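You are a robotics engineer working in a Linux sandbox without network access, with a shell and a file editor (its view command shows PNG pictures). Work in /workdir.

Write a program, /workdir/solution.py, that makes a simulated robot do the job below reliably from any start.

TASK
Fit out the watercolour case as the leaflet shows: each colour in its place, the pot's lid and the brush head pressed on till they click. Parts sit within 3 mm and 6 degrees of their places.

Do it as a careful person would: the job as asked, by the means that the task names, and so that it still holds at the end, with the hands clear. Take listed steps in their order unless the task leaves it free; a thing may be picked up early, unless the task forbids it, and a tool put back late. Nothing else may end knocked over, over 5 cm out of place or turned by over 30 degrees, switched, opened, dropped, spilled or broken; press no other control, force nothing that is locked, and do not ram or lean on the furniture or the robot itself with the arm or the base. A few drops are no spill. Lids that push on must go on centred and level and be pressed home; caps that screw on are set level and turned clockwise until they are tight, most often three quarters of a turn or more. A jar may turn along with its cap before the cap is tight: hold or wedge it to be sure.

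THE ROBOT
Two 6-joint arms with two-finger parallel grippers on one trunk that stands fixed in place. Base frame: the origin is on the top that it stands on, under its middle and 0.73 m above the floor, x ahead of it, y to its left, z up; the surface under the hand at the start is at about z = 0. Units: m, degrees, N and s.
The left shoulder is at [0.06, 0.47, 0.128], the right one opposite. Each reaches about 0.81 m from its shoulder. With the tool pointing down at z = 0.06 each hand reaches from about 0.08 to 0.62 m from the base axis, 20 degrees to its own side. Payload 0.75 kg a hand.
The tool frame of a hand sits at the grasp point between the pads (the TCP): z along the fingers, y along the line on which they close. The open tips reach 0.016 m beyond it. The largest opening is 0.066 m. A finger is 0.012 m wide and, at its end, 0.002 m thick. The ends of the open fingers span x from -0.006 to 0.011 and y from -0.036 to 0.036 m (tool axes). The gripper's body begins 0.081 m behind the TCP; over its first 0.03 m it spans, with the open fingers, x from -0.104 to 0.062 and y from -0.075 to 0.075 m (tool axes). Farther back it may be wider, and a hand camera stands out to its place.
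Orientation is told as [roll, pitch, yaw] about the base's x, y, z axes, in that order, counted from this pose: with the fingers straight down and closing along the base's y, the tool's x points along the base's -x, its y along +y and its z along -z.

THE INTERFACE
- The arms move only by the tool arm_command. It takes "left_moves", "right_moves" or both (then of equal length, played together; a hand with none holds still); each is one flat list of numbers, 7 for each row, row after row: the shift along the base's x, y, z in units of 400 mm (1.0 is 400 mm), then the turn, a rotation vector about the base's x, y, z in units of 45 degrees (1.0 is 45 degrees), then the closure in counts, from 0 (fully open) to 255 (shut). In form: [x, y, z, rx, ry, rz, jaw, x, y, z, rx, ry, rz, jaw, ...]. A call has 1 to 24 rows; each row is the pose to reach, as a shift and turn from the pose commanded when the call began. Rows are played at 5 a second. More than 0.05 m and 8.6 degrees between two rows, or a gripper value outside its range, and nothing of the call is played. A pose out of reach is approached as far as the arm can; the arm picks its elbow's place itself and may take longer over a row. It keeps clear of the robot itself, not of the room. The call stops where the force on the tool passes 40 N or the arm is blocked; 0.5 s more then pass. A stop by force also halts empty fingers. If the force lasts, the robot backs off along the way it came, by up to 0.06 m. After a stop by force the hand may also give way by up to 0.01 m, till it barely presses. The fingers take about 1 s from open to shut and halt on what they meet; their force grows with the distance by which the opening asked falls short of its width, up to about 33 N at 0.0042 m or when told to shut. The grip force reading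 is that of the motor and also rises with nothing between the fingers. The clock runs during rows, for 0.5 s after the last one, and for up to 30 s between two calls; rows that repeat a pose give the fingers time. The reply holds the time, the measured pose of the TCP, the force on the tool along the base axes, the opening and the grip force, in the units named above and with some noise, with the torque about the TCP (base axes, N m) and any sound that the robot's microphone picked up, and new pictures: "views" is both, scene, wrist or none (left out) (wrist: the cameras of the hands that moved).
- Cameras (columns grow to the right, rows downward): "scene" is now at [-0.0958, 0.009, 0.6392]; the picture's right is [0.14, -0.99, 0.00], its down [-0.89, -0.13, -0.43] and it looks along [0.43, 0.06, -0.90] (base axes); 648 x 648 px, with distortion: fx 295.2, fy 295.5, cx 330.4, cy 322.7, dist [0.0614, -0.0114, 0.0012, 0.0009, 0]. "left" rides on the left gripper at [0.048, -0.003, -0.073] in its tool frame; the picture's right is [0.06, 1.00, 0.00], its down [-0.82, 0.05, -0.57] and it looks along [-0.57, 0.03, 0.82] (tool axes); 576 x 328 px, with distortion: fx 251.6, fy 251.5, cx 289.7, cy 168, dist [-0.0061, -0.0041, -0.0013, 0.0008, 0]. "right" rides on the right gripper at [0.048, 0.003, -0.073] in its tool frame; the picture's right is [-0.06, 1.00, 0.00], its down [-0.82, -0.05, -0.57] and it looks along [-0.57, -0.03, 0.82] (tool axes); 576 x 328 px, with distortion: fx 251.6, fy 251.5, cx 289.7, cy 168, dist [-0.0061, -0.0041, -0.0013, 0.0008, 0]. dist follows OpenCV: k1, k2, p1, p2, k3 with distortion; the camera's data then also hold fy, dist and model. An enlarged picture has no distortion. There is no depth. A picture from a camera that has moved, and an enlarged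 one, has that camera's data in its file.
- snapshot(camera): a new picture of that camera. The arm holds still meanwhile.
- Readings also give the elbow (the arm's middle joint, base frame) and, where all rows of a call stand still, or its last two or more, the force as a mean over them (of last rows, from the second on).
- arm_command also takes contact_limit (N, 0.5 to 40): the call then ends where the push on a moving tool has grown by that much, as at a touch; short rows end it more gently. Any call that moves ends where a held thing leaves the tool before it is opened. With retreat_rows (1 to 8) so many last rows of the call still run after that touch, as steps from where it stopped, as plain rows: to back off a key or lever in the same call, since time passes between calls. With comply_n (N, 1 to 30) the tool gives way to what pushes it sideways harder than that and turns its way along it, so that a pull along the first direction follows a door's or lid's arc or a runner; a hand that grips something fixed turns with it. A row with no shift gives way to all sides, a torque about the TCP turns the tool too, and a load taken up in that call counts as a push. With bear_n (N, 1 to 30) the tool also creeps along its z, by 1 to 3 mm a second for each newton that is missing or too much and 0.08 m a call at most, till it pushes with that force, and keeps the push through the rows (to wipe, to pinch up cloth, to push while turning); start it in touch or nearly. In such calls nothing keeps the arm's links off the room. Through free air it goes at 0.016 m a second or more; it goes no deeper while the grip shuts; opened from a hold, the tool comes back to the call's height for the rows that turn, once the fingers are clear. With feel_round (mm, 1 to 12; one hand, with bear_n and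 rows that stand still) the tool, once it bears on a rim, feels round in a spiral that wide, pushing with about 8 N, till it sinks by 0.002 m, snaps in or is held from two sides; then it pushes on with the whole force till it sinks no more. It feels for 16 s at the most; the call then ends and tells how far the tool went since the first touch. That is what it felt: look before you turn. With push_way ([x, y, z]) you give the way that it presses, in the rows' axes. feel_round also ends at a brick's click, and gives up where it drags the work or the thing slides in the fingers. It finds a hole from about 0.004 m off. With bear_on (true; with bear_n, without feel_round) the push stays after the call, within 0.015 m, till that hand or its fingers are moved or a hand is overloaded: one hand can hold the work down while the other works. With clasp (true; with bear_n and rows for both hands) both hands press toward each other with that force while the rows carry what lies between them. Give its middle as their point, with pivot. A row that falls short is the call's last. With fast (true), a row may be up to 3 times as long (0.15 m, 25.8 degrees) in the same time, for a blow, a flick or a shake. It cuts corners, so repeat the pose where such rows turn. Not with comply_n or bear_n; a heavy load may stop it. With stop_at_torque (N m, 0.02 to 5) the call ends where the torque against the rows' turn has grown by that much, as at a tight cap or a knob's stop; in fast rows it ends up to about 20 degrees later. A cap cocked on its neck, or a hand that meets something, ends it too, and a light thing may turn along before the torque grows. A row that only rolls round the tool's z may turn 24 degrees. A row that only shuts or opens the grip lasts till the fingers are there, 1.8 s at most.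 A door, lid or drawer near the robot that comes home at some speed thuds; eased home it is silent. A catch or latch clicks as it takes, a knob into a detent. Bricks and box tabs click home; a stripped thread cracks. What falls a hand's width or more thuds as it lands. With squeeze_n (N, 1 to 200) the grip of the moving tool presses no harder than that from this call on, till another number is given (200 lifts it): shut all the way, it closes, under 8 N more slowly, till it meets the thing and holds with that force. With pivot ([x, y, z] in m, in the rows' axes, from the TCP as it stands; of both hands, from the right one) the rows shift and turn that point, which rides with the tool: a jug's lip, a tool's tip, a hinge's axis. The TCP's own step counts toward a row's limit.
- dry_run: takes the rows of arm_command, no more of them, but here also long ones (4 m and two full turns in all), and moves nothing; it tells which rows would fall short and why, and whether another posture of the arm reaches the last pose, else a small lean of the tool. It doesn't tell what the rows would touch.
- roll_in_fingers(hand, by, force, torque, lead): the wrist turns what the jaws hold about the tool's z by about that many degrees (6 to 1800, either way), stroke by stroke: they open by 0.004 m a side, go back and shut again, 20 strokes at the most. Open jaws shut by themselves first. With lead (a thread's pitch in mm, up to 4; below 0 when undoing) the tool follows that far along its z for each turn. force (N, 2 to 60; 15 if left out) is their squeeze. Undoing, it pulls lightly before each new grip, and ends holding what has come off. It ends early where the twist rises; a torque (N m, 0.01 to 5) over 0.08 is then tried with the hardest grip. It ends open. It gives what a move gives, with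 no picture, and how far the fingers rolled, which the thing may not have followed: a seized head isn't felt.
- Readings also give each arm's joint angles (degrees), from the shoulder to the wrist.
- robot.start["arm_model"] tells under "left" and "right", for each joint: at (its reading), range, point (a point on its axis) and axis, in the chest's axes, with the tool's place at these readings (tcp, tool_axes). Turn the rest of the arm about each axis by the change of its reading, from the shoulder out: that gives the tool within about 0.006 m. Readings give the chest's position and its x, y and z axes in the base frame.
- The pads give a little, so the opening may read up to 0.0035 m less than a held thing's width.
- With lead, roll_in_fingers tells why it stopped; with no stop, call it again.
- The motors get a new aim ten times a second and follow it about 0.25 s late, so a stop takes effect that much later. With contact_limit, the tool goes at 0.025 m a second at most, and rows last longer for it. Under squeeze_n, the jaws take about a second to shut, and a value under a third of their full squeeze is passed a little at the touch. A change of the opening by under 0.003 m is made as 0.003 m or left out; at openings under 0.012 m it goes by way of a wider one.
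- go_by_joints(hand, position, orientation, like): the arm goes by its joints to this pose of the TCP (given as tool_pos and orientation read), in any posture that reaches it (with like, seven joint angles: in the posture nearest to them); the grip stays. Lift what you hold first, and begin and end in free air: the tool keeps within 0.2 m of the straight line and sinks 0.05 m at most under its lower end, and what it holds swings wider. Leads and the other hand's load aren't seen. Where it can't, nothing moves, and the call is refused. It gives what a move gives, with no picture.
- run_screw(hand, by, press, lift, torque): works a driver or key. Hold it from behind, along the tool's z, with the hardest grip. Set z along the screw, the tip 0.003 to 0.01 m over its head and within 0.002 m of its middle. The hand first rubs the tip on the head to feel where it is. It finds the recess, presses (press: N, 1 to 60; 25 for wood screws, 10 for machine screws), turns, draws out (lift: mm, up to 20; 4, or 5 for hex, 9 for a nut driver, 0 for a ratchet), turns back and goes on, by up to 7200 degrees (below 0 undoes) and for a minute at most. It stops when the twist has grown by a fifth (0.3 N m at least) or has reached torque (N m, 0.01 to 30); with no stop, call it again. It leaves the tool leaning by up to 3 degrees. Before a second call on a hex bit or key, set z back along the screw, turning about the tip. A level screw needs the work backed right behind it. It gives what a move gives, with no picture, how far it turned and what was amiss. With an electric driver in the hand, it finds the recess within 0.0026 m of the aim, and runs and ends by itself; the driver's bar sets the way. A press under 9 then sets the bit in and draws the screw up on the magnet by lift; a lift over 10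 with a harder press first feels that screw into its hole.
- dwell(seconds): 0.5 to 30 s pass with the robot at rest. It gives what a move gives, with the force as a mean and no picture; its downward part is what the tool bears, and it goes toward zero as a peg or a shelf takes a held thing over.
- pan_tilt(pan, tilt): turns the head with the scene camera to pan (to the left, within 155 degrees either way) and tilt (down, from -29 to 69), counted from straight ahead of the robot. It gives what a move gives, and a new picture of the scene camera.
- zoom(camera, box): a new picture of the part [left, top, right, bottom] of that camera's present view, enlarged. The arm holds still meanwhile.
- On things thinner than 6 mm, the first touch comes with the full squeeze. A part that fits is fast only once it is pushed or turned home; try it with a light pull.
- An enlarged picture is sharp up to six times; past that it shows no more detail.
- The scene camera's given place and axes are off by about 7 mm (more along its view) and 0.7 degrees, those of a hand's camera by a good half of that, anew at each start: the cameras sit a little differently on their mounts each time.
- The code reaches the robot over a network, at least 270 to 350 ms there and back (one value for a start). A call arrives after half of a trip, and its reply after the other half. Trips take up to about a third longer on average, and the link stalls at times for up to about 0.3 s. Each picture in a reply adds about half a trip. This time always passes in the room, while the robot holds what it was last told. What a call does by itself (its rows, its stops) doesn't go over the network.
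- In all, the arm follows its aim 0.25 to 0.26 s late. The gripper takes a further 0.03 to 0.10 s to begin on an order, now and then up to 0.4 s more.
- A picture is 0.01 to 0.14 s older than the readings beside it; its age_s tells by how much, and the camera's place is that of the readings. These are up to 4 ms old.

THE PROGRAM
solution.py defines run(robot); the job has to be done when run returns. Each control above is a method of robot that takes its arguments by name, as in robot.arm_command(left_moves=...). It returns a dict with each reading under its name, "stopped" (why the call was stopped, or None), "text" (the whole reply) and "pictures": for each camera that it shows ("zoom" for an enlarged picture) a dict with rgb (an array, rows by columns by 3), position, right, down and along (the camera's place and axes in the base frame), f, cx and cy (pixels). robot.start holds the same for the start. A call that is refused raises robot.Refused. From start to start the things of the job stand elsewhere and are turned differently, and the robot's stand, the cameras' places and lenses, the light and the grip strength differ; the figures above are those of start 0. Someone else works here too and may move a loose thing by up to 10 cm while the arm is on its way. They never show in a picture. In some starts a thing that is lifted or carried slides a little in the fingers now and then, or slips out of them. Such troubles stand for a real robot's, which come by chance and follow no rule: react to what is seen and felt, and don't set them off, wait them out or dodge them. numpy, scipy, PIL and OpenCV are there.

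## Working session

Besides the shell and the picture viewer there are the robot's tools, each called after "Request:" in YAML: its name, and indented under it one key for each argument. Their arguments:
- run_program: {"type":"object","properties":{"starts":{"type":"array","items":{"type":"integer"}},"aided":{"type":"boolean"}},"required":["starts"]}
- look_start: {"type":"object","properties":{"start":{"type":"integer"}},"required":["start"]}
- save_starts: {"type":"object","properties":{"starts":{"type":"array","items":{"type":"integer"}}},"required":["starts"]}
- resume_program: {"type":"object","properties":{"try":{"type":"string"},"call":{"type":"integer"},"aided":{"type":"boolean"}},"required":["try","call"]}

Start 0 reads:
t: 0.0
left_tool_pos: [0.3549, 0.3816, 0.2974]
left_orientation: [0.4, 1.0, -0.1]
left_contact_force: [0.2, -0.4, 0.2]
left_moment: [-0.03, 0.05, 0.01]
left_width: 0.0661
left_grip_force: 0.0
left_joint angles: [16.7, -7.7, 0.0, 85.5, 0.0, 103.4, 16.6]
left_elbow: [0.078, 0.465, 0.4329]
right_tool_pos: [0.3948, -0.469, 0.2022]
right_orientation: [-0.1, 1.1, 0.5]
right_contact_force: [0.0, 0.7, -0.2]
right_moment: [0.0, -0.02, 0.03]
right_width: 0.0661
right_grip_force: 0.0
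right_joint angles: [0.3, -3.7, 0.0, 99.3, -0.1, 85.5, -0.2]
right_elbow: [0.0999, -0.4701, 0.431]
chest position: [0.0001, 0.0002, 0.1281]
chest axes: [[1.0, 0.0, 0.0], [0.0, 1.0, 0.0], [0.0, 0.0, 1.0]]
head pan, tilt: [8.0, 64.5]
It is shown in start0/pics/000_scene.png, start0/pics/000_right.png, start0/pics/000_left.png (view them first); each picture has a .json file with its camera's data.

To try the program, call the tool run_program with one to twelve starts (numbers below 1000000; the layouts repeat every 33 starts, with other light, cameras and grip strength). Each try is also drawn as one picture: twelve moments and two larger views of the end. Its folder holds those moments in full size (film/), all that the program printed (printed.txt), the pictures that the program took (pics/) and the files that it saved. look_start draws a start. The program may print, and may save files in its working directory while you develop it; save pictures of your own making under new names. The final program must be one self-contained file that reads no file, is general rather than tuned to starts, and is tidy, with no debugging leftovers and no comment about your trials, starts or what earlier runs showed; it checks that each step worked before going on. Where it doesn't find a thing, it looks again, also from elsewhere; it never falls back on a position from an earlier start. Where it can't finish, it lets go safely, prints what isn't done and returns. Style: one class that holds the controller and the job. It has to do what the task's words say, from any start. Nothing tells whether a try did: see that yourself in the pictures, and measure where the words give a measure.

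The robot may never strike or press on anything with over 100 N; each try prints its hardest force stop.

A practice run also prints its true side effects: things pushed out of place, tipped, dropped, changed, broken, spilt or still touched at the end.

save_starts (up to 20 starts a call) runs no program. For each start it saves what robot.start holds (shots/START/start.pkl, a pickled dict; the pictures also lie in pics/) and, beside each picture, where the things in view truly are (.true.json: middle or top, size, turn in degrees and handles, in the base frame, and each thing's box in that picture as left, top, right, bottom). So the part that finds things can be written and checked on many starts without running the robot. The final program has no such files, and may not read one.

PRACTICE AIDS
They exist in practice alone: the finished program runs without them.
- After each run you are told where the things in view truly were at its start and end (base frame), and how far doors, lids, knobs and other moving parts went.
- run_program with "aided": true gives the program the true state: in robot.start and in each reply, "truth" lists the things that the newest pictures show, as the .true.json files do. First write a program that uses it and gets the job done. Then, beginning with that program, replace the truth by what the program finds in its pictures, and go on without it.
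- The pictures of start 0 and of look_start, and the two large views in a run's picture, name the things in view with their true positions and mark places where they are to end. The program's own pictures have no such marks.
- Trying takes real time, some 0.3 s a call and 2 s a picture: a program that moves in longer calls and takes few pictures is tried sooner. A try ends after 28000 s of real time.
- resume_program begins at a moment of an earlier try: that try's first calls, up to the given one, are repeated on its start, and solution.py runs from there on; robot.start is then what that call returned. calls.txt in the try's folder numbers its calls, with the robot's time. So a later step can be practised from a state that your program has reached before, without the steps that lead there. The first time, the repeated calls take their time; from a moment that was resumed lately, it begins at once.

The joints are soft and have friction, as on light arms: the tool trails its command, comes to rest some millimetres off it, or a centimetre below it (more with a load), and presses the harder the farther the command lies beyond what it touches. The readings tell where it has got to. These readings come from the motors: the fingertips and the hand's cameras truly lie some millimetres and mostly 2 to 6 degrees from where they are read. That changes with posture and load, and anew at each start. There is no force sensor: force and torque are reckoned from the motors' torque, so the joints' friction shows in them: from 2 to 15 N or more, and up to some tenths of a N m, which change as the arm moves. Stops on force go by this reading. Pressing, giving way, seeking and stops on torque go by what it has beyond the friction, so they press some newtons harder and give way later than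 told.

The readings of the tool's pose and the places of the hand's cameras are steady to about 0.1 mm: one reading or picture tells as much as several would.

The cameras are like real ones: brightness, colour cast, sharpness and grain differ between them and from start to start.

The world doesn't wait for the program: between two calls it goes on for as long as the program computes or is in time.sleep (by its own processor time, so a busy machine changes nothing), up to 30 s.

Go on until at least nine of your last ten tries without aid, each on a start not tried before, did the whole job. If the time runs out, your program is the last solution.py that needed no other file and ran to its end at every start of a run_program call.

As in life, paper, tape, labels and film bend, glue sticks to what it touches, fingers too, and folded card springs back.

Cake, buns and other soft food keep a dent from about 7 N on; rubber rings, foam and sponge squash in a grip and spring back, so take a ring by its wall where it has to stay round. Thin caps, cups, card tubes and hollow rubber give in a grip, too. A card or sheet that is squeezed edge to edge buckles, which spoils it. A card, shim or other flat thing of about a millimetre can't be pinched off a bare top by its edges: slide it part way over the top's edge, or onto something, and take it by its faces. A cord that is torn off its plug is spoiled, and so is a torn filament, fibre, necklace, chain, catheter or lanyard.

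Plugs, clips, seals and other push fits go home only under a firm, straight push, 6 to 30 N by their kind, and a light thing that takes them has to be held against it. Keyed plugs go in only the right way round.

```bash
cd /workdir; ls -laR . | head -50; cat start0/pics/*.json; nproc; free -g; python -V; pip list 2>/dev/null
```

```text
.:
total 16
drwxr-xr-x  4 agent agent 4096 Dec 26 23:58 .
drwxr-xr-x 22 root  root  4096 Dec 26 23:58 ..
drwxr-xr-x  2 agent agent 4096 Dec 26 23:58 pics
drwxr-xr-x  3 agent agent 4096 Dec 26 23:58 start0

./pics:
total 8
drwxr-xr-x 2 agent agent 4096 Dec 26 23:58 .
drwxr-xr-x 4 agent agent 4096 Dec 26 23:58 ..

./start0:
total 12
drwxr-xr-x 3 agent agent 4096 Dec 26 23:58 .
drwxr-xr-x 4 agent agent 4096 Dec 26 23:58 ..
drwxr-xr-x 2 agent agent 4096 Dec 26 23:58 pics

./start0/pics:
total 1060
drwxr-xr-x 2 agent agent   4096 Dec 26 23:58 .
drwxr-xr-x 3 agent agent   4096 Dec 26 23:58 ..
-rw-r--r-- 1 agent agent    275 Jan  1  1970 000_left.json
-rw-r--r-- 1 agent agent 241006 Jan  1  1970 000_left.png
-rw-r--r-- 1 agent agent    279 Jan  1  1970 000_right.json
-rw-r--r-- 1 agent agent 276648 Jan  1  1970 000_right.png
-rw-r--r-- 1 agent agent    274 Jan  1  1970 000_scene.json
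-rw-r--r-- 1 agent agent 541892 Jan  1  1970 000_scene.png
{"position": [0.3093, 0.3778, 0.3708], "right": [-0.0585, 0.9982, 0.0062], "down": [0.8267, 0.045, 0.5609], "along": [0.5595, 0.0378, -0.828], "f": 251.6, "cx": 289.7, "cy": 168.0, "fy": 251.5, "dist": [-0.0061, -0.0041, -0.0013, 0.0008, 0], "model": "radial", "age_s": 0.05}{"position": [0.3482, -0.4657, 0.2749], "right": [0.0513, 0.9987, -0.0043], "down": [0.8282, -0.0401, 0.559], "along": [0.558, -0.0322, -0.8292], "f": 251.6, "cx": 289.7, "cy": 168.0, "fy": 251.5, "dist": [-0.0061, -0.0041, -0.0013, 0.0008, 0], "model": "radial", "age_s": 0.023}{"position": [-0.0958, 0.009, 0.6392], "right": [0.1388, -0.9903, 0.0], "down": [-0.894, -0.1253, -0.4302], "along": [0.426, 0.0597, -0.9027], "f": 295.2, "cx": 330.4, "cy": 322.7, "fy": 295.5, "dist": [0.0614, -0.0114, 0.0012, 0.0009, 0], "model": "radial", "age_s": 0.042}2
               total        used        free      shared  buff/cache   available
Mem:               3           0           3           0           0           3
Swap:              0           0           0
Python 3.13.15
```

View /workdir/start0/pics/000_scene.png

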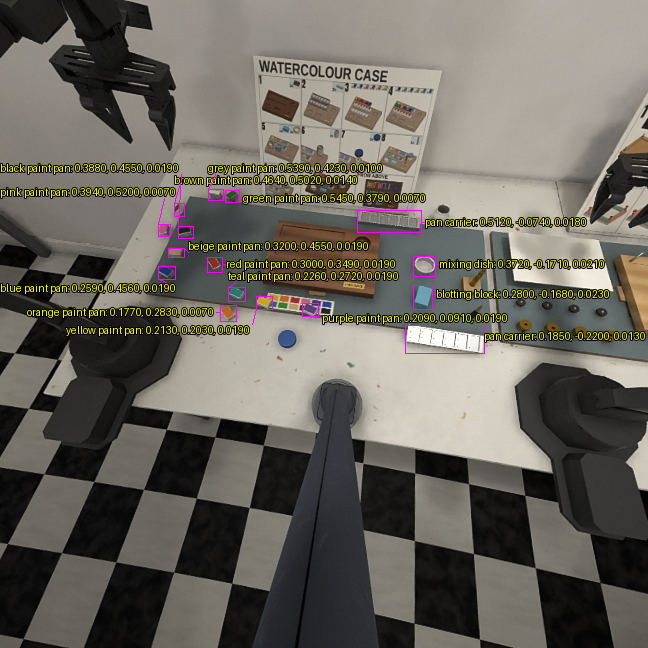

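View /workdir/start0/pics/000_right.png

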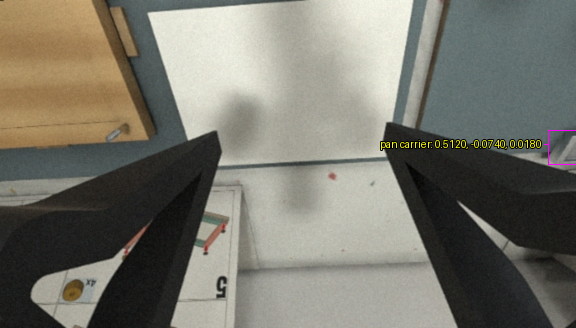

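View /workdir/start0/pics/000_left.png

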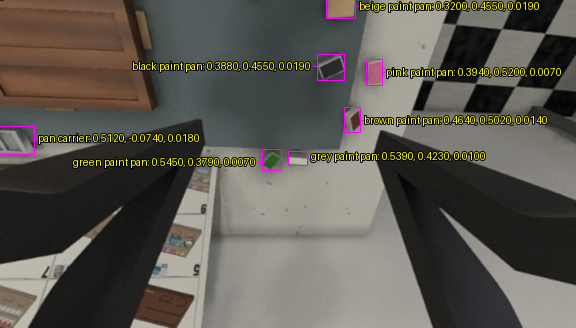

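```bash
cd /workdir; cat > solution.py <<'EOF'
import pickle
from PIL import Image
def run(robot):
    s=robot.start
    print({k:v for k,v in s.items() if k not in('pictures',)})
    for i,b in enumerate([[245,50,445,220],[250,70,350,170],[340,70,440,170],[245,120,345,220],[335,120,435,220],[250,200,400,350],[140,180,300,340],[350,190,510,360]]):
        r=robot.zoom(camera='scene',box=b)
        p=r['pictures']['zoom']
        print({k:v for k,v in p.items() if k!='rgb'},p['rgb'].shape)
    print(r['text'])
    print(r.keys())
EOF
python -c "import numpy,scipy,cv2,PIL;print(numpy.__version__,scipy.__version__,cv2.__version__,PIL.__version__)"; python -c "import torch"; python -c "import matplotlib"; python -c "import sklearn"; which gcc g++ cc
```

```text
2.3.5 1.16.1 4.12.0 12.3.0Traceback (most recent call last):
  File "<string>", line 1, in <module>
    import torch
ModuleNotFoundError: No module named 'torch'
Traceback (most recent call last):
  File "<string>", line 1, in <module>
    import matplotlib
ModuleNotFoundError: No module named 'matplotlib'
Traceback (most recent call last):
  File "<string>", line 1, in <module>
    import sklearn
ModuleNotFoundError: No module named 'sklearn'
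which: no gcc in (/usr/local/sbin:/usr/local/bin:/usr/sbin:/usr/bin:/sbin:/bin)
which: no g++ in (/usr/local/sbin:/usr/local/bin:/usr/sbin:/usr/bin:/sbin:/bin)
which: no cc in (/usr/local/sbin:/usr/local/bin:/usr/sbin:/usr/bin:/sbin:/bin)
```

Request:
run_program:
  starts: [0]
  aided: true

```text
start 0: the program ran to its end; ended at 4 s after 8 calls; force stops 0; side effects: none; picture: runs/001_start0/film.png
truly, at the start (base frame, m): pan carrier middle [0.512, -0.074, 0.018], turned -91.0 degrees; pan carrier middle [0.185, -0.22, 0.013], turned -91.0 degrees; yellow paint pan middle [0.213, 0.203, 0.019], turned 167.0 degrees; orange paint pan middle [0.177, 0.283, 0.007], turned 138.0 degrees; red paint pan middle [0.3, 0.349, 0.019], turned -46.0 degrees; pink paint pan middle [0.394, 0.52, 0.007], turned -74.0 degrees; purple paint pan middle [0.209, 0.091, 0.019], turned 162.0 degrees; blue paint pan middle [0.259, 0.456, 0.019], turned -21.0 degrees; teal paint pan middle [0.226, 0.272, 0.019], turned 163.0 degrees; green paint pan middle [0.545, 0.379, 0.007], turned 55.0 degrees; beige paint pan middle [0.32, 0.455, 0.019], turned 7.0 degrees; brown paint pan middle [0.464, 0.502, 0.014], turned -58.0 degrees; grey paint pan middle [0.539, 0.423, 0.01], turned 154.0 degrees; black paint pan middle [0.388, 0.455, 0.019], turned 28.0 degrees; mixing dish middle [0.372, -0.171, 0.021], turned 10.0 degrees; blotting block middle [0.28, -0.168, 0.023], turned 167.0 degrees
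truly, at the end (base frame, m): pan carrier middle [0.512, -0.074, 0.018], turned -91.0 degrees; pan carrier middle [0.185, -0.22, 0.013], turned -91.0 degrees; yellow paint pan middle [0.213, 0.203, 0.019], turned 167.0 degrees; orange paint pan middle [0.177, 0.283, 0.007], turned 138.0 degrees; red paint pan middle [0.3, 0.349, 0.019], turned -46.0 degrees; pink paint pan middle [0.394, 0.52, 0.007], turned -74.0 degrees; purple paint pan middle [0.209, 0.091, 0.019], turned 162.0 degrees; blue paint pan middle [0.259, 0.456, 0.019], turned -21.0 degrees; teal paint pan middle [0.226, 0.272, 0.019], turned 163.0 degrees; green paint pan middle [0.545, 0.379, 0.007], turned 55.0 degrees; beige paint pan middle [0.32, 0.455, 0.019], turned 7.0 degrees; brown paint pan middle [0.464, 0.502, 0.014], turned -58.0 degrees; grey paint pan middle [0.539, 0.423, 0.01], turned 154.0 degrees; black paint pan middle [0.388, 0.455, 0.019], turned 28.0 degrees; mixing dish middle [0.372, -0.171, 0.021], turned 10.0 degrees; blotting block middle [0.28, -0.168, 0.023], turned 167.0 degrees
 [-0.0049, 1.0, 0.0], [0.0, 0.0, 0.0], [-0.0049, 1.0, 0.0], [0.9951, 0.0049, -0.0987], [-0.0051, 1.0, -0.0021], [-0.0207, -0.0022, -0.9998]], 'slides': [False, False, False, False, False, False, False], 'tcp': [0.3947, -0.4688, 0.0739], 'tool_axes': [[-0.9998, -0.0085, 0.0199], [-0.0085, 1.0, -0.002], [-0.0199, -0.0022, -0.9998]]}}}
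{'position': array([-0.0958,  0.009 ,  0.6392]), 'right': array([ 0.1388, -0.9903,  0.    ]), 'down': array([-0.894 , -0.1253, -0.4302]), 'along': array([ 0.426 ,  0.0597, -0.9027]), 'f': 969.1, 'cx': 277.5, 'cy': 920.7, 'age_s': 0.022} (648, 648, 3)
{'position': array([-0.0958,  0.009 ,  0.6392]), 'right': array([ 0.1388, -0.9903,  0.    ]), 'down': array([-0.894 , -0.1253, -0.4302]), 'along': array([ 0.426 ,  0.0597, -0.9027]), 'f': 1944.3, 'cx': 521.1, 'cy': 1622.2, 'age_s': 0.027} (648, 648, 3)
{'position': array([-0.0958,  0.009 ,  0.6392]), 'right': array([ 0.1388, -0.9903,  0.    ]), 'down': array([-0.894 , -0.1253, -0.4302]), 'along': array([ 0.426 ,  0.0597, -0.9027]), 'f': 1950.5, 'cx': -60.3, 'cy': 1624.6, 'age_s': 0.026} (648, 648, 3)
{'position': array([-0.0958,  0.009 ,  0.6392]), 'right': array([ 0.1388, -0.9903,  0.    ]), 'down': array([-0.894 , -0.1253, -0.4302]), 'along': array([ 0.426 ,  0.0597, -0.9027]), 'f': 1930.5, 'cx': 553.1, 'cy': 1303.3, 'age_s': 0.028} (648, 648, 3)
{'position': array([-0.0958,  0.009 ,  0.6392]), 'right': array([ 0.1388, -0.9903,  0.    ]), 'down': array([-0.894 , -0.1253, -0.4302]), 'along': array([ 0.426 ,  0.0597, -0.9027]), 'f': 1936.6, 'cx': -28.7, 'cy': 1305.4, 'age_s': 0.05} (648, 648, 3)
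{'position': array([-0.0958,  0.009 ,  0.6392]), 'right': array([ 0.1388, -0.9903,  0.    ]), 'down': array([-0.894 , -0.1253, -0.4302]), 'along': array([ 0.426 ,  0.0597, -0.9027]), 'f': 1280.7, 'cx': 347.2, 'cy': 528.3, 'age_s': 0.049} (648, 648, 3)
{'position': array([-0.0958,  0.009 ,  0.6392]), 'right': array([ 0.1388, -0.9903,  0.    ]), 'down': array([-0.894 , -0.1253, -0.4302]), 'along': array([ 0.426 ,  0.0597, -0.9027]), 'f': 1209.9, 'cx': 767.7, 'cy': 577.2, 'age_s': 0.048} (648, 648, 3)
{'position': array([-0.0958,  0.009 ,  0.6392]), 'right': array([ 0.1388, -0.9903,  0.    ]), 'down': array([-0.894 , -0.1253, -0.4302]), 'along': array([ 0.426 ,  0.0597, -0.9027]), 'f': 1136.0, 'cx': -51.1, 'cy': 504.8, 'age_s': 0.027} (648, 648, 3)
3.85 times; it has an f, cx and cy of its own
dict_keys(['stopped', 'text', '3.85 times; it has an f, cx and cy of its own', 'truth', 'pictures'])
```

Request:
save_starts:
  starts: [0,1,2,3,4,5,6,7,8,9,10,11]

```text
shots/0: start.pkl, pics/000_scene.true.json, pics/000_right.true.json, pics/000_left.true.json
shots/1: start.pkl, pics/000_scene.true.json, pics/000_right.true.json, pics/000_left.true.json
shots/2: start.pkl, pics/000_scene.true.json, pics/000_right.true.json, pics/000_left.true.json
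shots/3: start.pkl, pics/000_scene.true.json, pics/000_right.true.json, pics/000_left.true.json
shots/4: start.pkl, pics/000_scene.true.json, pics/000_right.true.json, pics/000_left.true.json
shots/5: start.pkl, pics/000_scene.true.json, pics/000_right.true.json, pics/000_left.true.json
shots/6: start.pkl, pics/000_scene.true.json, pics/000_right.true.json, pics/000_left.true.json
shots/7: start.pkl, pics/000_scene.true.json, pics/000_right.true.json, pics/000_left.true.json
shots/8: start.pkl, pics/000_scene.true.json, pics/000_right.true.json, pics/000_left.true.json
shots/9: start.pkl, pics/000_scene.true.json, pics/000_right.true.json, pics/000_left.true.json
shots/10: start.pkl, pics/000_scene.true.json, pics/000_right.true.json, pics/000_left.true.json
shots/11: start.pkl, pics/000_scene.true.json, pics/000_right.true.json, pics/000_left.true.json
```

```bash
cd /workdir; ls -R runs/001_start0 | head -60; cat runs/001_start0/printed.txt | head -c 9000; cat runs/001_start0/calls.txt
```

```text
runs/001_start0:
calls.txt
film
film.png
pics
printed.txt
solution.py

runs/001_start0/film:
00_0s.png
01_0s.png
02_0s.png
03_0s.png
04_0s.png
05_0s.png
06_4s.png
07_4s.png
08_4s.png
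09_4s.png
10_4s.png
11_4s.png

runs/001_start0/pics:
000_left.json
000_left.png
000_right.json
000_right.png
000_scene.json
000_scene.png
001_zoom.json
001_zoom.png
002_zoom.json
002_zoom.png
003_zoom.json
003_zoom.png
004_zoom.json
004_zoom.png
005_zoom.json
005_zoom.png
006_zoom.json
006_zoom.png
007_zoom.json
007_zoom.png
008_zoom.json
008_zoom.png
{'stopped': None, 'text': 't: 0.0\nleft_tool_pos: [0.3549, 0.3816, 0.2974]\nleft_orientation: [0.4, 1.0, -0.1]\nleft_contact_force: [0.2, -0.4, 0.2]\nleft_moment: [-0.03, 0.05, 0.01]\nleft_width: 0.0661\nleft_grip_force: 0.0\nleft_joint angles: [16.7, -7.7, 0.0, 85.5, 0.0, 103.4, 16.6]\nleft_elbow: [0.078, 0.465, 0.4329]\nright_tool_pos: [0.3948, -0.469, 0.2022]\nright_orientation: [-0.1, 1.1, 0.5]\nright_contact_force: [0.0, 0.7, -0.2]\nright_moment: [0.0, -0.02, 0.03]\nright_width: 0.0661\nright_grip_force: 0.0\nright_joint angles: [0.3, -3.7, 0.0, 99.3, -0.1, 85.5, -0.2]\nright_elbow: [0.0999, -0.4701, 0.431]\nchest position: [0.0001, 0.0002, 0.1281]\nchest axes: [[1.0, 0.0, 0.0], [0.0, 1.0, 0.0], [0.0, 0.0, 1.0]]\nhead pan, tilt: [8.0, 64.5]', 't': 0.0, 'left_tool_pos': [0.3549, 0.3816, 0.2974], 'left_orientation': [0.4, 1.0, -0.1], 'left_contact_force': [0.2, -0.4, 0.2], 'left_moment': [-0.03, 0.05, 0.01], 'left_width': 0.0661, 'left_grip_force': 0.0, 'left_joint angles': [16.7, -7.7, 0.0, 85.5, 0.0, 103.4, 16.6], 'left_elbow': [0.078, 0.465, 0.4329], 'right_tool_pos': [0.3948, -0.469, 0.2022], 'right_orientation': [-0.1, 1.1, 0.5], 'right_contact_force': [0.0, 0.7, -0.2], 'right_moment': [0.0, -0.02, 0.03], 'right_width': 0.0661, 'right_grip_force': 0.0, 'right_joint angles': [0.3, -3.7, 0.0, 99.3, -0.1, 85.5, -0.2], 'right_elbow': [0.0999, -0.4701, 0.431], 'chest position': [0.0001, 0.0002, 0.1281], 'chest axes': [[1.0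, 0.0, 0.0], [0.0, 1.0, 0.0], [0.0, 0.0, 1.0]], 'head pan, tilt': [8.0, 64.5], 'truth': [{'name': 'pan carrier', 'centre': [0.512, -0.074, 0.018], 'size': [0.166, 0.038, 0.012], 'yaw': -91.0, 'tilt': 0, 'foot_top_z': [0.012, 0.024]}, {'name': 'pan carrier', 'centre': [0.185, -0.22, 0.013], 'size': [0.166, 0.038, 0.012], 'yaw': -91.0, 'tilt': 21, 'foot_top_z': [0.0, 0.025]}, {'name': 'yellow paint pan', 'centre': [0.213, 0.203, 0.019], 'size': [0.02, 0.031, 0.014], 'yaw': 167.0, 'tilt': 0, 'foot_top_z': [0.012, 0.026]}, {'name': 'orange paint pan', 'centre': [0.177, 0.283, 0.007], 'size': [0.02, 0.031, 0.014], 'yaw': 138.0, 'tilt': 0, 'foot_top_z': [0.0, 0.014]}, {'name': 'red paint pan', 'centre': [0.3, 0.349, 0.019], 'size': [0.02, 0.031, 0.014], 'yaw': -46.0, 'tilt': 0, 'foot_top_z': [0.012, 0.026]}, {'name': 'pink paint pan', 'centre': [0.394, 0.52, 0.007], 'size': [0.02, 0.031, 0.014], 'yaw': -74.0, 'tilt': 0, 'foot_top_z': [0.0, 0.014]}, {'name': 'purple paint pan', 'centre': [0.209, 0.091, 0.019], 'size': [0.02, 0.031, 0.014], 'yaw': 162.0, 'tilt': 0, 'foot_top_z': [0.012, 0.026]}, {'name': 'blue paint pan', 'centre': [0.259, 0.456, 0.019], 'size': [0.02, 0.031, 0.014], 'yaw': -21.0, 'tilt': 0, 'foot_top_z': [0.012, 0.026]}, {'name': 'teal paint pan', 'centre': [0.226, 0.272, 0.019], 'size': [0.02, 0.031, 0.014], 'yaw': 163.0, 'tilt': 0, 'foot_top_z': [0.012, 0.026]}, {'name': 'green paint pan', 'centre': [0.545, 0.379, 0.007], 'size': [0.02, 0.031, 0.014], 'yaw': 55.0, 'tilt': 0, 'foot_top_z': [0.0, 0.014]}, {'name': 'beige paint pan', 'centre': [0.32, 0.455, 0.019], 'size': [0.02, 0.031, 0.014], 'yaw': 7.0, 'tilt': 0, 'foot_top_z': [0.012, 0.026]}, {'name': 'brown paint pan', 'centre': [0.464, 0.502, 0.014], 'size': [0.02, 0.031, 0.014], 'yaw': -58.0, 'tilt': 33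, 'foot_top_z': [-0.001, 0.028]}, {'name': 'grey paint pan', 'centre': [0.539, 0.423, 0.01], 'size': [0.02, 0.031, 0.014], 'yaw': 154.0, 'tilt': 90, 'foot_top_z': [0.0, 0.02]}, {'name': 'black paint pan', 'centre': [0.388, 0.455, 0.019], 'size': [0.02, 0.031, 0.014], 'yaw': 28.0, 'tilt': 0, 'foot_top_z': [0.012, 0.026]}, {'name': 'mixing dish', 'centre': [0.372, -0.171, 0.021], 'size': [0.05, 0.05, 0.018], 'yaw': 10.0, 'tilt': 0, 'foot_top_z': [0.012, 0.03]}, {'name': 'blotting block', 'centre': [0.28, -0.168, 0.023], 'size': [0.05, 0.032, 0.022], 'yaw': 167.0, 'tilt': 0, 'foot_top_z': [0.012, 0.034]}], 'arm_model': {'left': {'at': [16.72, -7.72, 0.0, 85.46, -0.05, 103.4, 16.6], 'range': [[-175.0, 175.0], [-104.0, 70.0], [0.0, 0.0], [2.0, 178.0], [-175.0, 175.0], [-105.0, 126.0], [-175.0, 175.0]], 'point': [[0.06, 0.47, -0.048], [0.06, 0.47, 0.0], [0.06, 0.47, 0.0], [0.0779, 0.4646, 0.3053], [0.2651, 0.4084, 0.3478], [0.3587, 0.3803, 0.369], [0.3567, 0.381, 0.2643]], 'axis': [[0.0, 0.0, -1.0], [0.2877, 0.9577, 0.0], [0.0, 0.0, 0.0], [0.2877, 0.9577, 0.0], [-0.9359, 0.2811, -0.2124], [0.2875, 0.9578, 0.0008], [0.0189, -0.0065, 0.9998]], 'slides': [False, False, False, False, False, False, False], 'tcp': [0.355, 0.3816, 0.1693], 'tool_axes': [[-0.9998, 0.001, 0.0181], [0.0011, 1.0, 0.0065], [-0.0181, 0.0065, -0.9998]]}, 'right': {'at': [0.28, -3.67, 0.0, 99.33, -0.12, 85.52, -0.24], 'range': [[-175.0, 175.0], [-104.0, 70.0], [0.0, 0.0], [2.0, 178.0], [-175.0, 175.0], [-105.0, 126.0], [-175.0, 175.0]], 'point': [[0.06, -0.47, -0.048], [0.06, -0.47, 0.0], [0.06, -0.47, 0.0], [0.1002, -0.4698, 0.3032], [0.2993, -0.4688, 0.2835], [0.3988, -0.4683, 0.2736], [0.3966, -0.4686, 0.1689]], 'axis': [[0.0, 0.0, 1.0], [-0.0049, 1.0, 0.0], [0.0, 0.0, 0.0], [-0.0049, 1.0, 0.0], [0.9951,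 0.0049, -0.0987], [-0.0051, 1.0, -0.0021], [-0.0207, -0.0022, -0.9998]], 'slides': [False, False, False, False, False, False, False], 'tcp': [0.3947, -0.4688, 0.0739], 'tool_axes': [[-0.9998, -0.0085, 0.0199], [-0.0085, 1.0, -0.002], [-0.0199, -0.0022, -0.9998]]}}}
{'position': array([-0.0958,  0.009 ,  0.6392]), 'right': array([ 0.1388, -0.9903,  0.    ]), 'down': array([-0.894 , -0.1253, -0.4302]), 'along': array([ 0.426 ,  0.0597, -0.9027]), 'f': 969.1, 'cx': 277.5, 'cy': 920.7, 'age_s': 0.022} (648, 648, 3)
{'position': array([-0.0958,  0.009 ,  0.6392]), 'right': array([ 0.1388, -0.9903,  0.    ]), 'down': array([-0.894 , -0.1253, -0.4302]), 'along': array([ 0.426 ,  0.0597, -0.9027]), 'f': 1944.3, 'cx': 521.1, 'cy': 1622.2, 'age_s': 0.027} (648, 648, 3)
{'position': array([-0.0958,  0.009 ,  0.6392]), 'right': array([ 0.1388, -0.9903,  0.    ]), 'down': array([-0.894 , -0.1253, -0.4302]), 'along': array([ 0.426 ,  0.0597, -0.9027]), 'f': 1950.5, 'cx': -60.3, 'cy': 1624.6, 'age_s': 0.026} (648, 648, 3)
{'position': array([-0.0958,  0.009 ,  0.6392]), 'right': array([ 0.1388, -0.9903,  0.    ]), 'down': array([-0.894 , -0.1253, -0.4302]), 'along': array([ 0.426 ,  0.0597, -0.9027]), 'f': 1930.5, 'cx': 553.1, 'cy': 1303.3, 'age_s': 0.028} (648, 648, 3)
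{'position': array([-0.0958,  0.009 ,  0.6392]), 'right': array([ 0.1388, -0.9903,  0.    ]), 'down': array([-0.894 , -0.1253, -0.4302]), 'along': array([ 0.426 ,  0.0597, -0.9027]), 'f': 1936.6, 'cx': -28.7, 'cy': 1305.4, 'age_s': 0.05} (648, 648, 3)
{'position': array([-0.0958,  0.009 ,  0.6392]), 'right': array([ 0.1388, -0.9903,  0.    ]), 'down': array([-0.894 , -0.1253, -0.4302]), 'along': array([ 0.426 ,  0.0597, -0.9027]), 'f': 1280.7, 'cx': 347.2, 'cy': 528.3, 'age_s': 0.049} (648, 648, 3)
{'position': array([-0.0958,  0.009 ,  0.6392]), 'right': array([ 0.1388, -0.9903,  0.    ]), 'down': array([-0.894 , -0.1253, -0.4302]), 'along': array([ 0.426 ,  0.0597, -0.9027]), 'f': 1209.9, 'cx': 767.7, 'cy': 577.2, 'age_s': 0.048} (648, 648, 3)
{'position': array([-0.0958,  0.009 ,  0.6392]), 'right': array([ 0.1388, -0.9903,  0.    ]), 'down': array([-0.894 , -0.1253, -0.4302]), 'along': array([ 0.426 ,  0.0597, -0.9027]), 'f': 1136.0, 'cx': -51.1, 'cy': 504.8, 'age_s': 0.027} (648, 648, 3)
3.85 times; it has an f, cx and cy of its own
dict_keys(['stopped', 'text', '3.85 times; it has an f, cx and cy of its own', 'truth', 'pictures'])
1 0.2 s zoom
2 0.8 s zoom
3 1.3 s zoom
4 1.8 s zoom
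5 2.3 s zoom
6 2.8 s zoom
7 3.3 s zoom
8 3.8 s zoom
```

View /workdir/runs/001_start0/film.png

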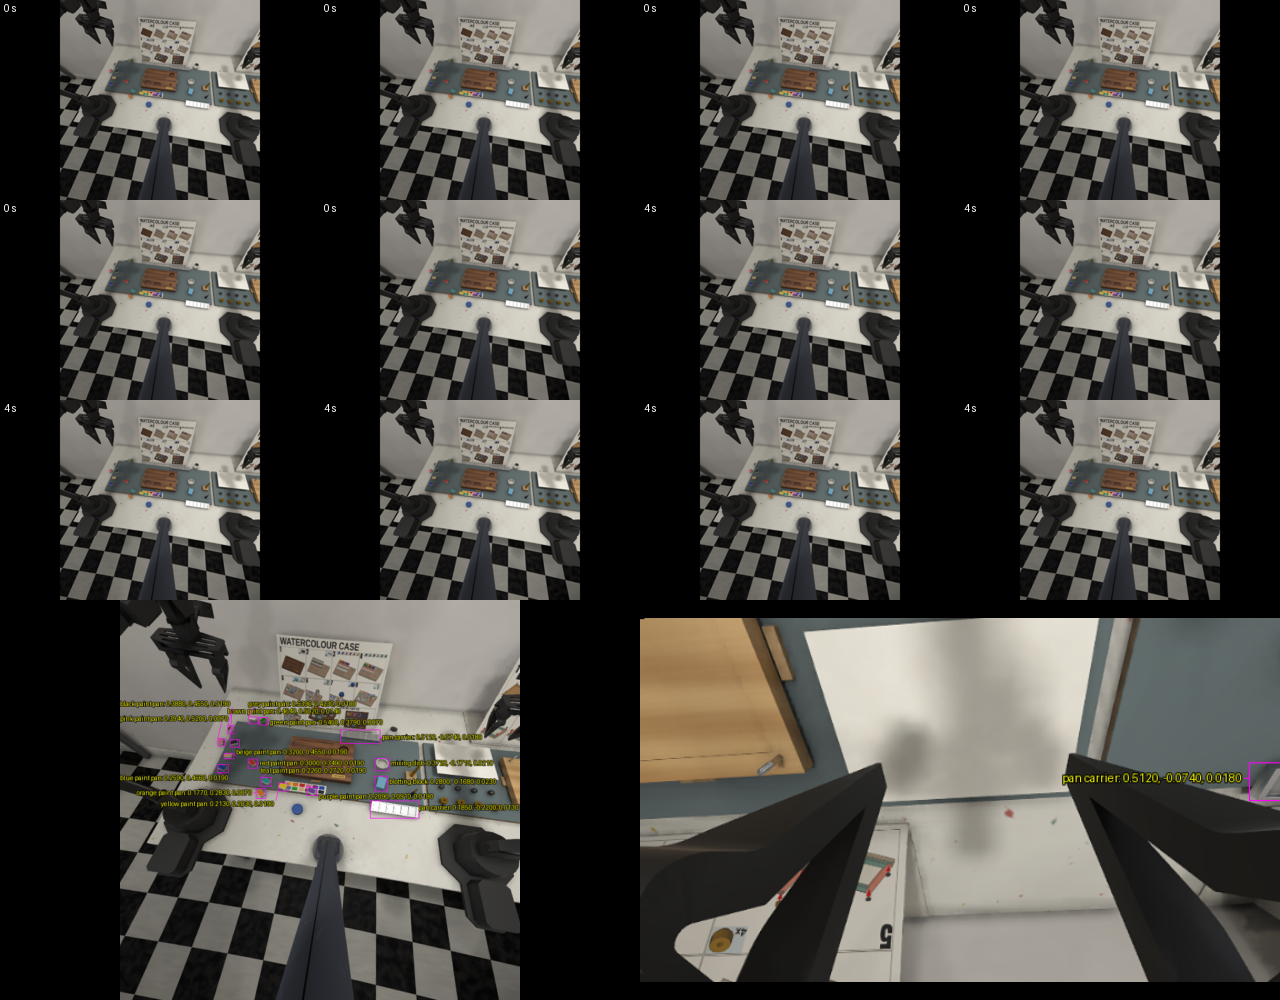

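View /workdir/runs/001_start0/pics/001_zoom.png

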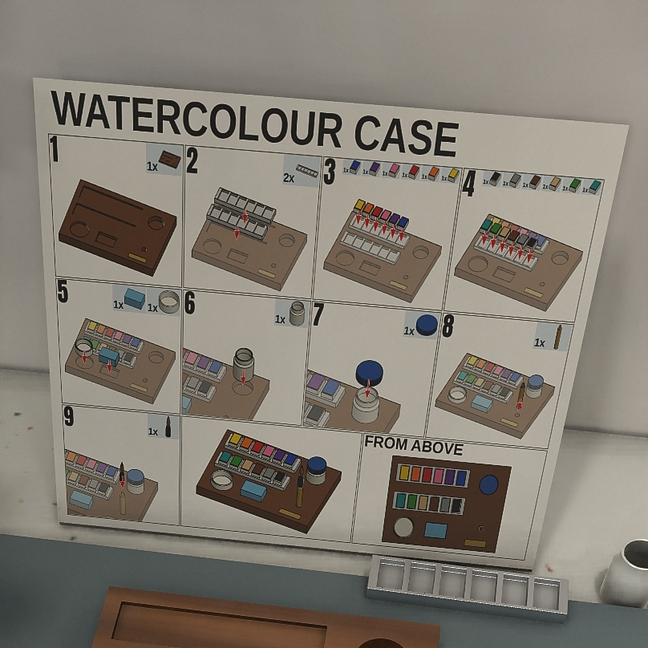

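```bash
cd /workdir; cat > mont.py <<'EOF'
import sys
from PIL import Image
def mont(files,out,cols=2,scale=1.0):
    ims=[Image.open(f).convert('RGB') for f in files]
    ims=[i.resize((int(i.width*scale),int(i.height*scale)),Image.LANCZOS) for i in ims]
    w=max(i.width for i in ims);h=max(i.height for i in ims)
    rows=(len(ims)+cols-1)//cols
    M=Image.new('RGB',(w*cols,h*rows))
    for k,i in enumerate(ims): M.paste(i,((k%cols)*w,(k//cols)*h))
    M.save(out)
if __name__=='__main__':
    mont(sys.argv[4:],sys.argv[1],int(sys.argv[2]),float(sys.argv[3]))
EOF
python mont.py /tmp/a.png 2 1 runs/001_start0/pics/00[2-5]_zoom.png;python mont.py /tmp/b.png 2 1 runs/001_start0/pics/00[6-8]_zoom.png
```

```text
(no output)
```

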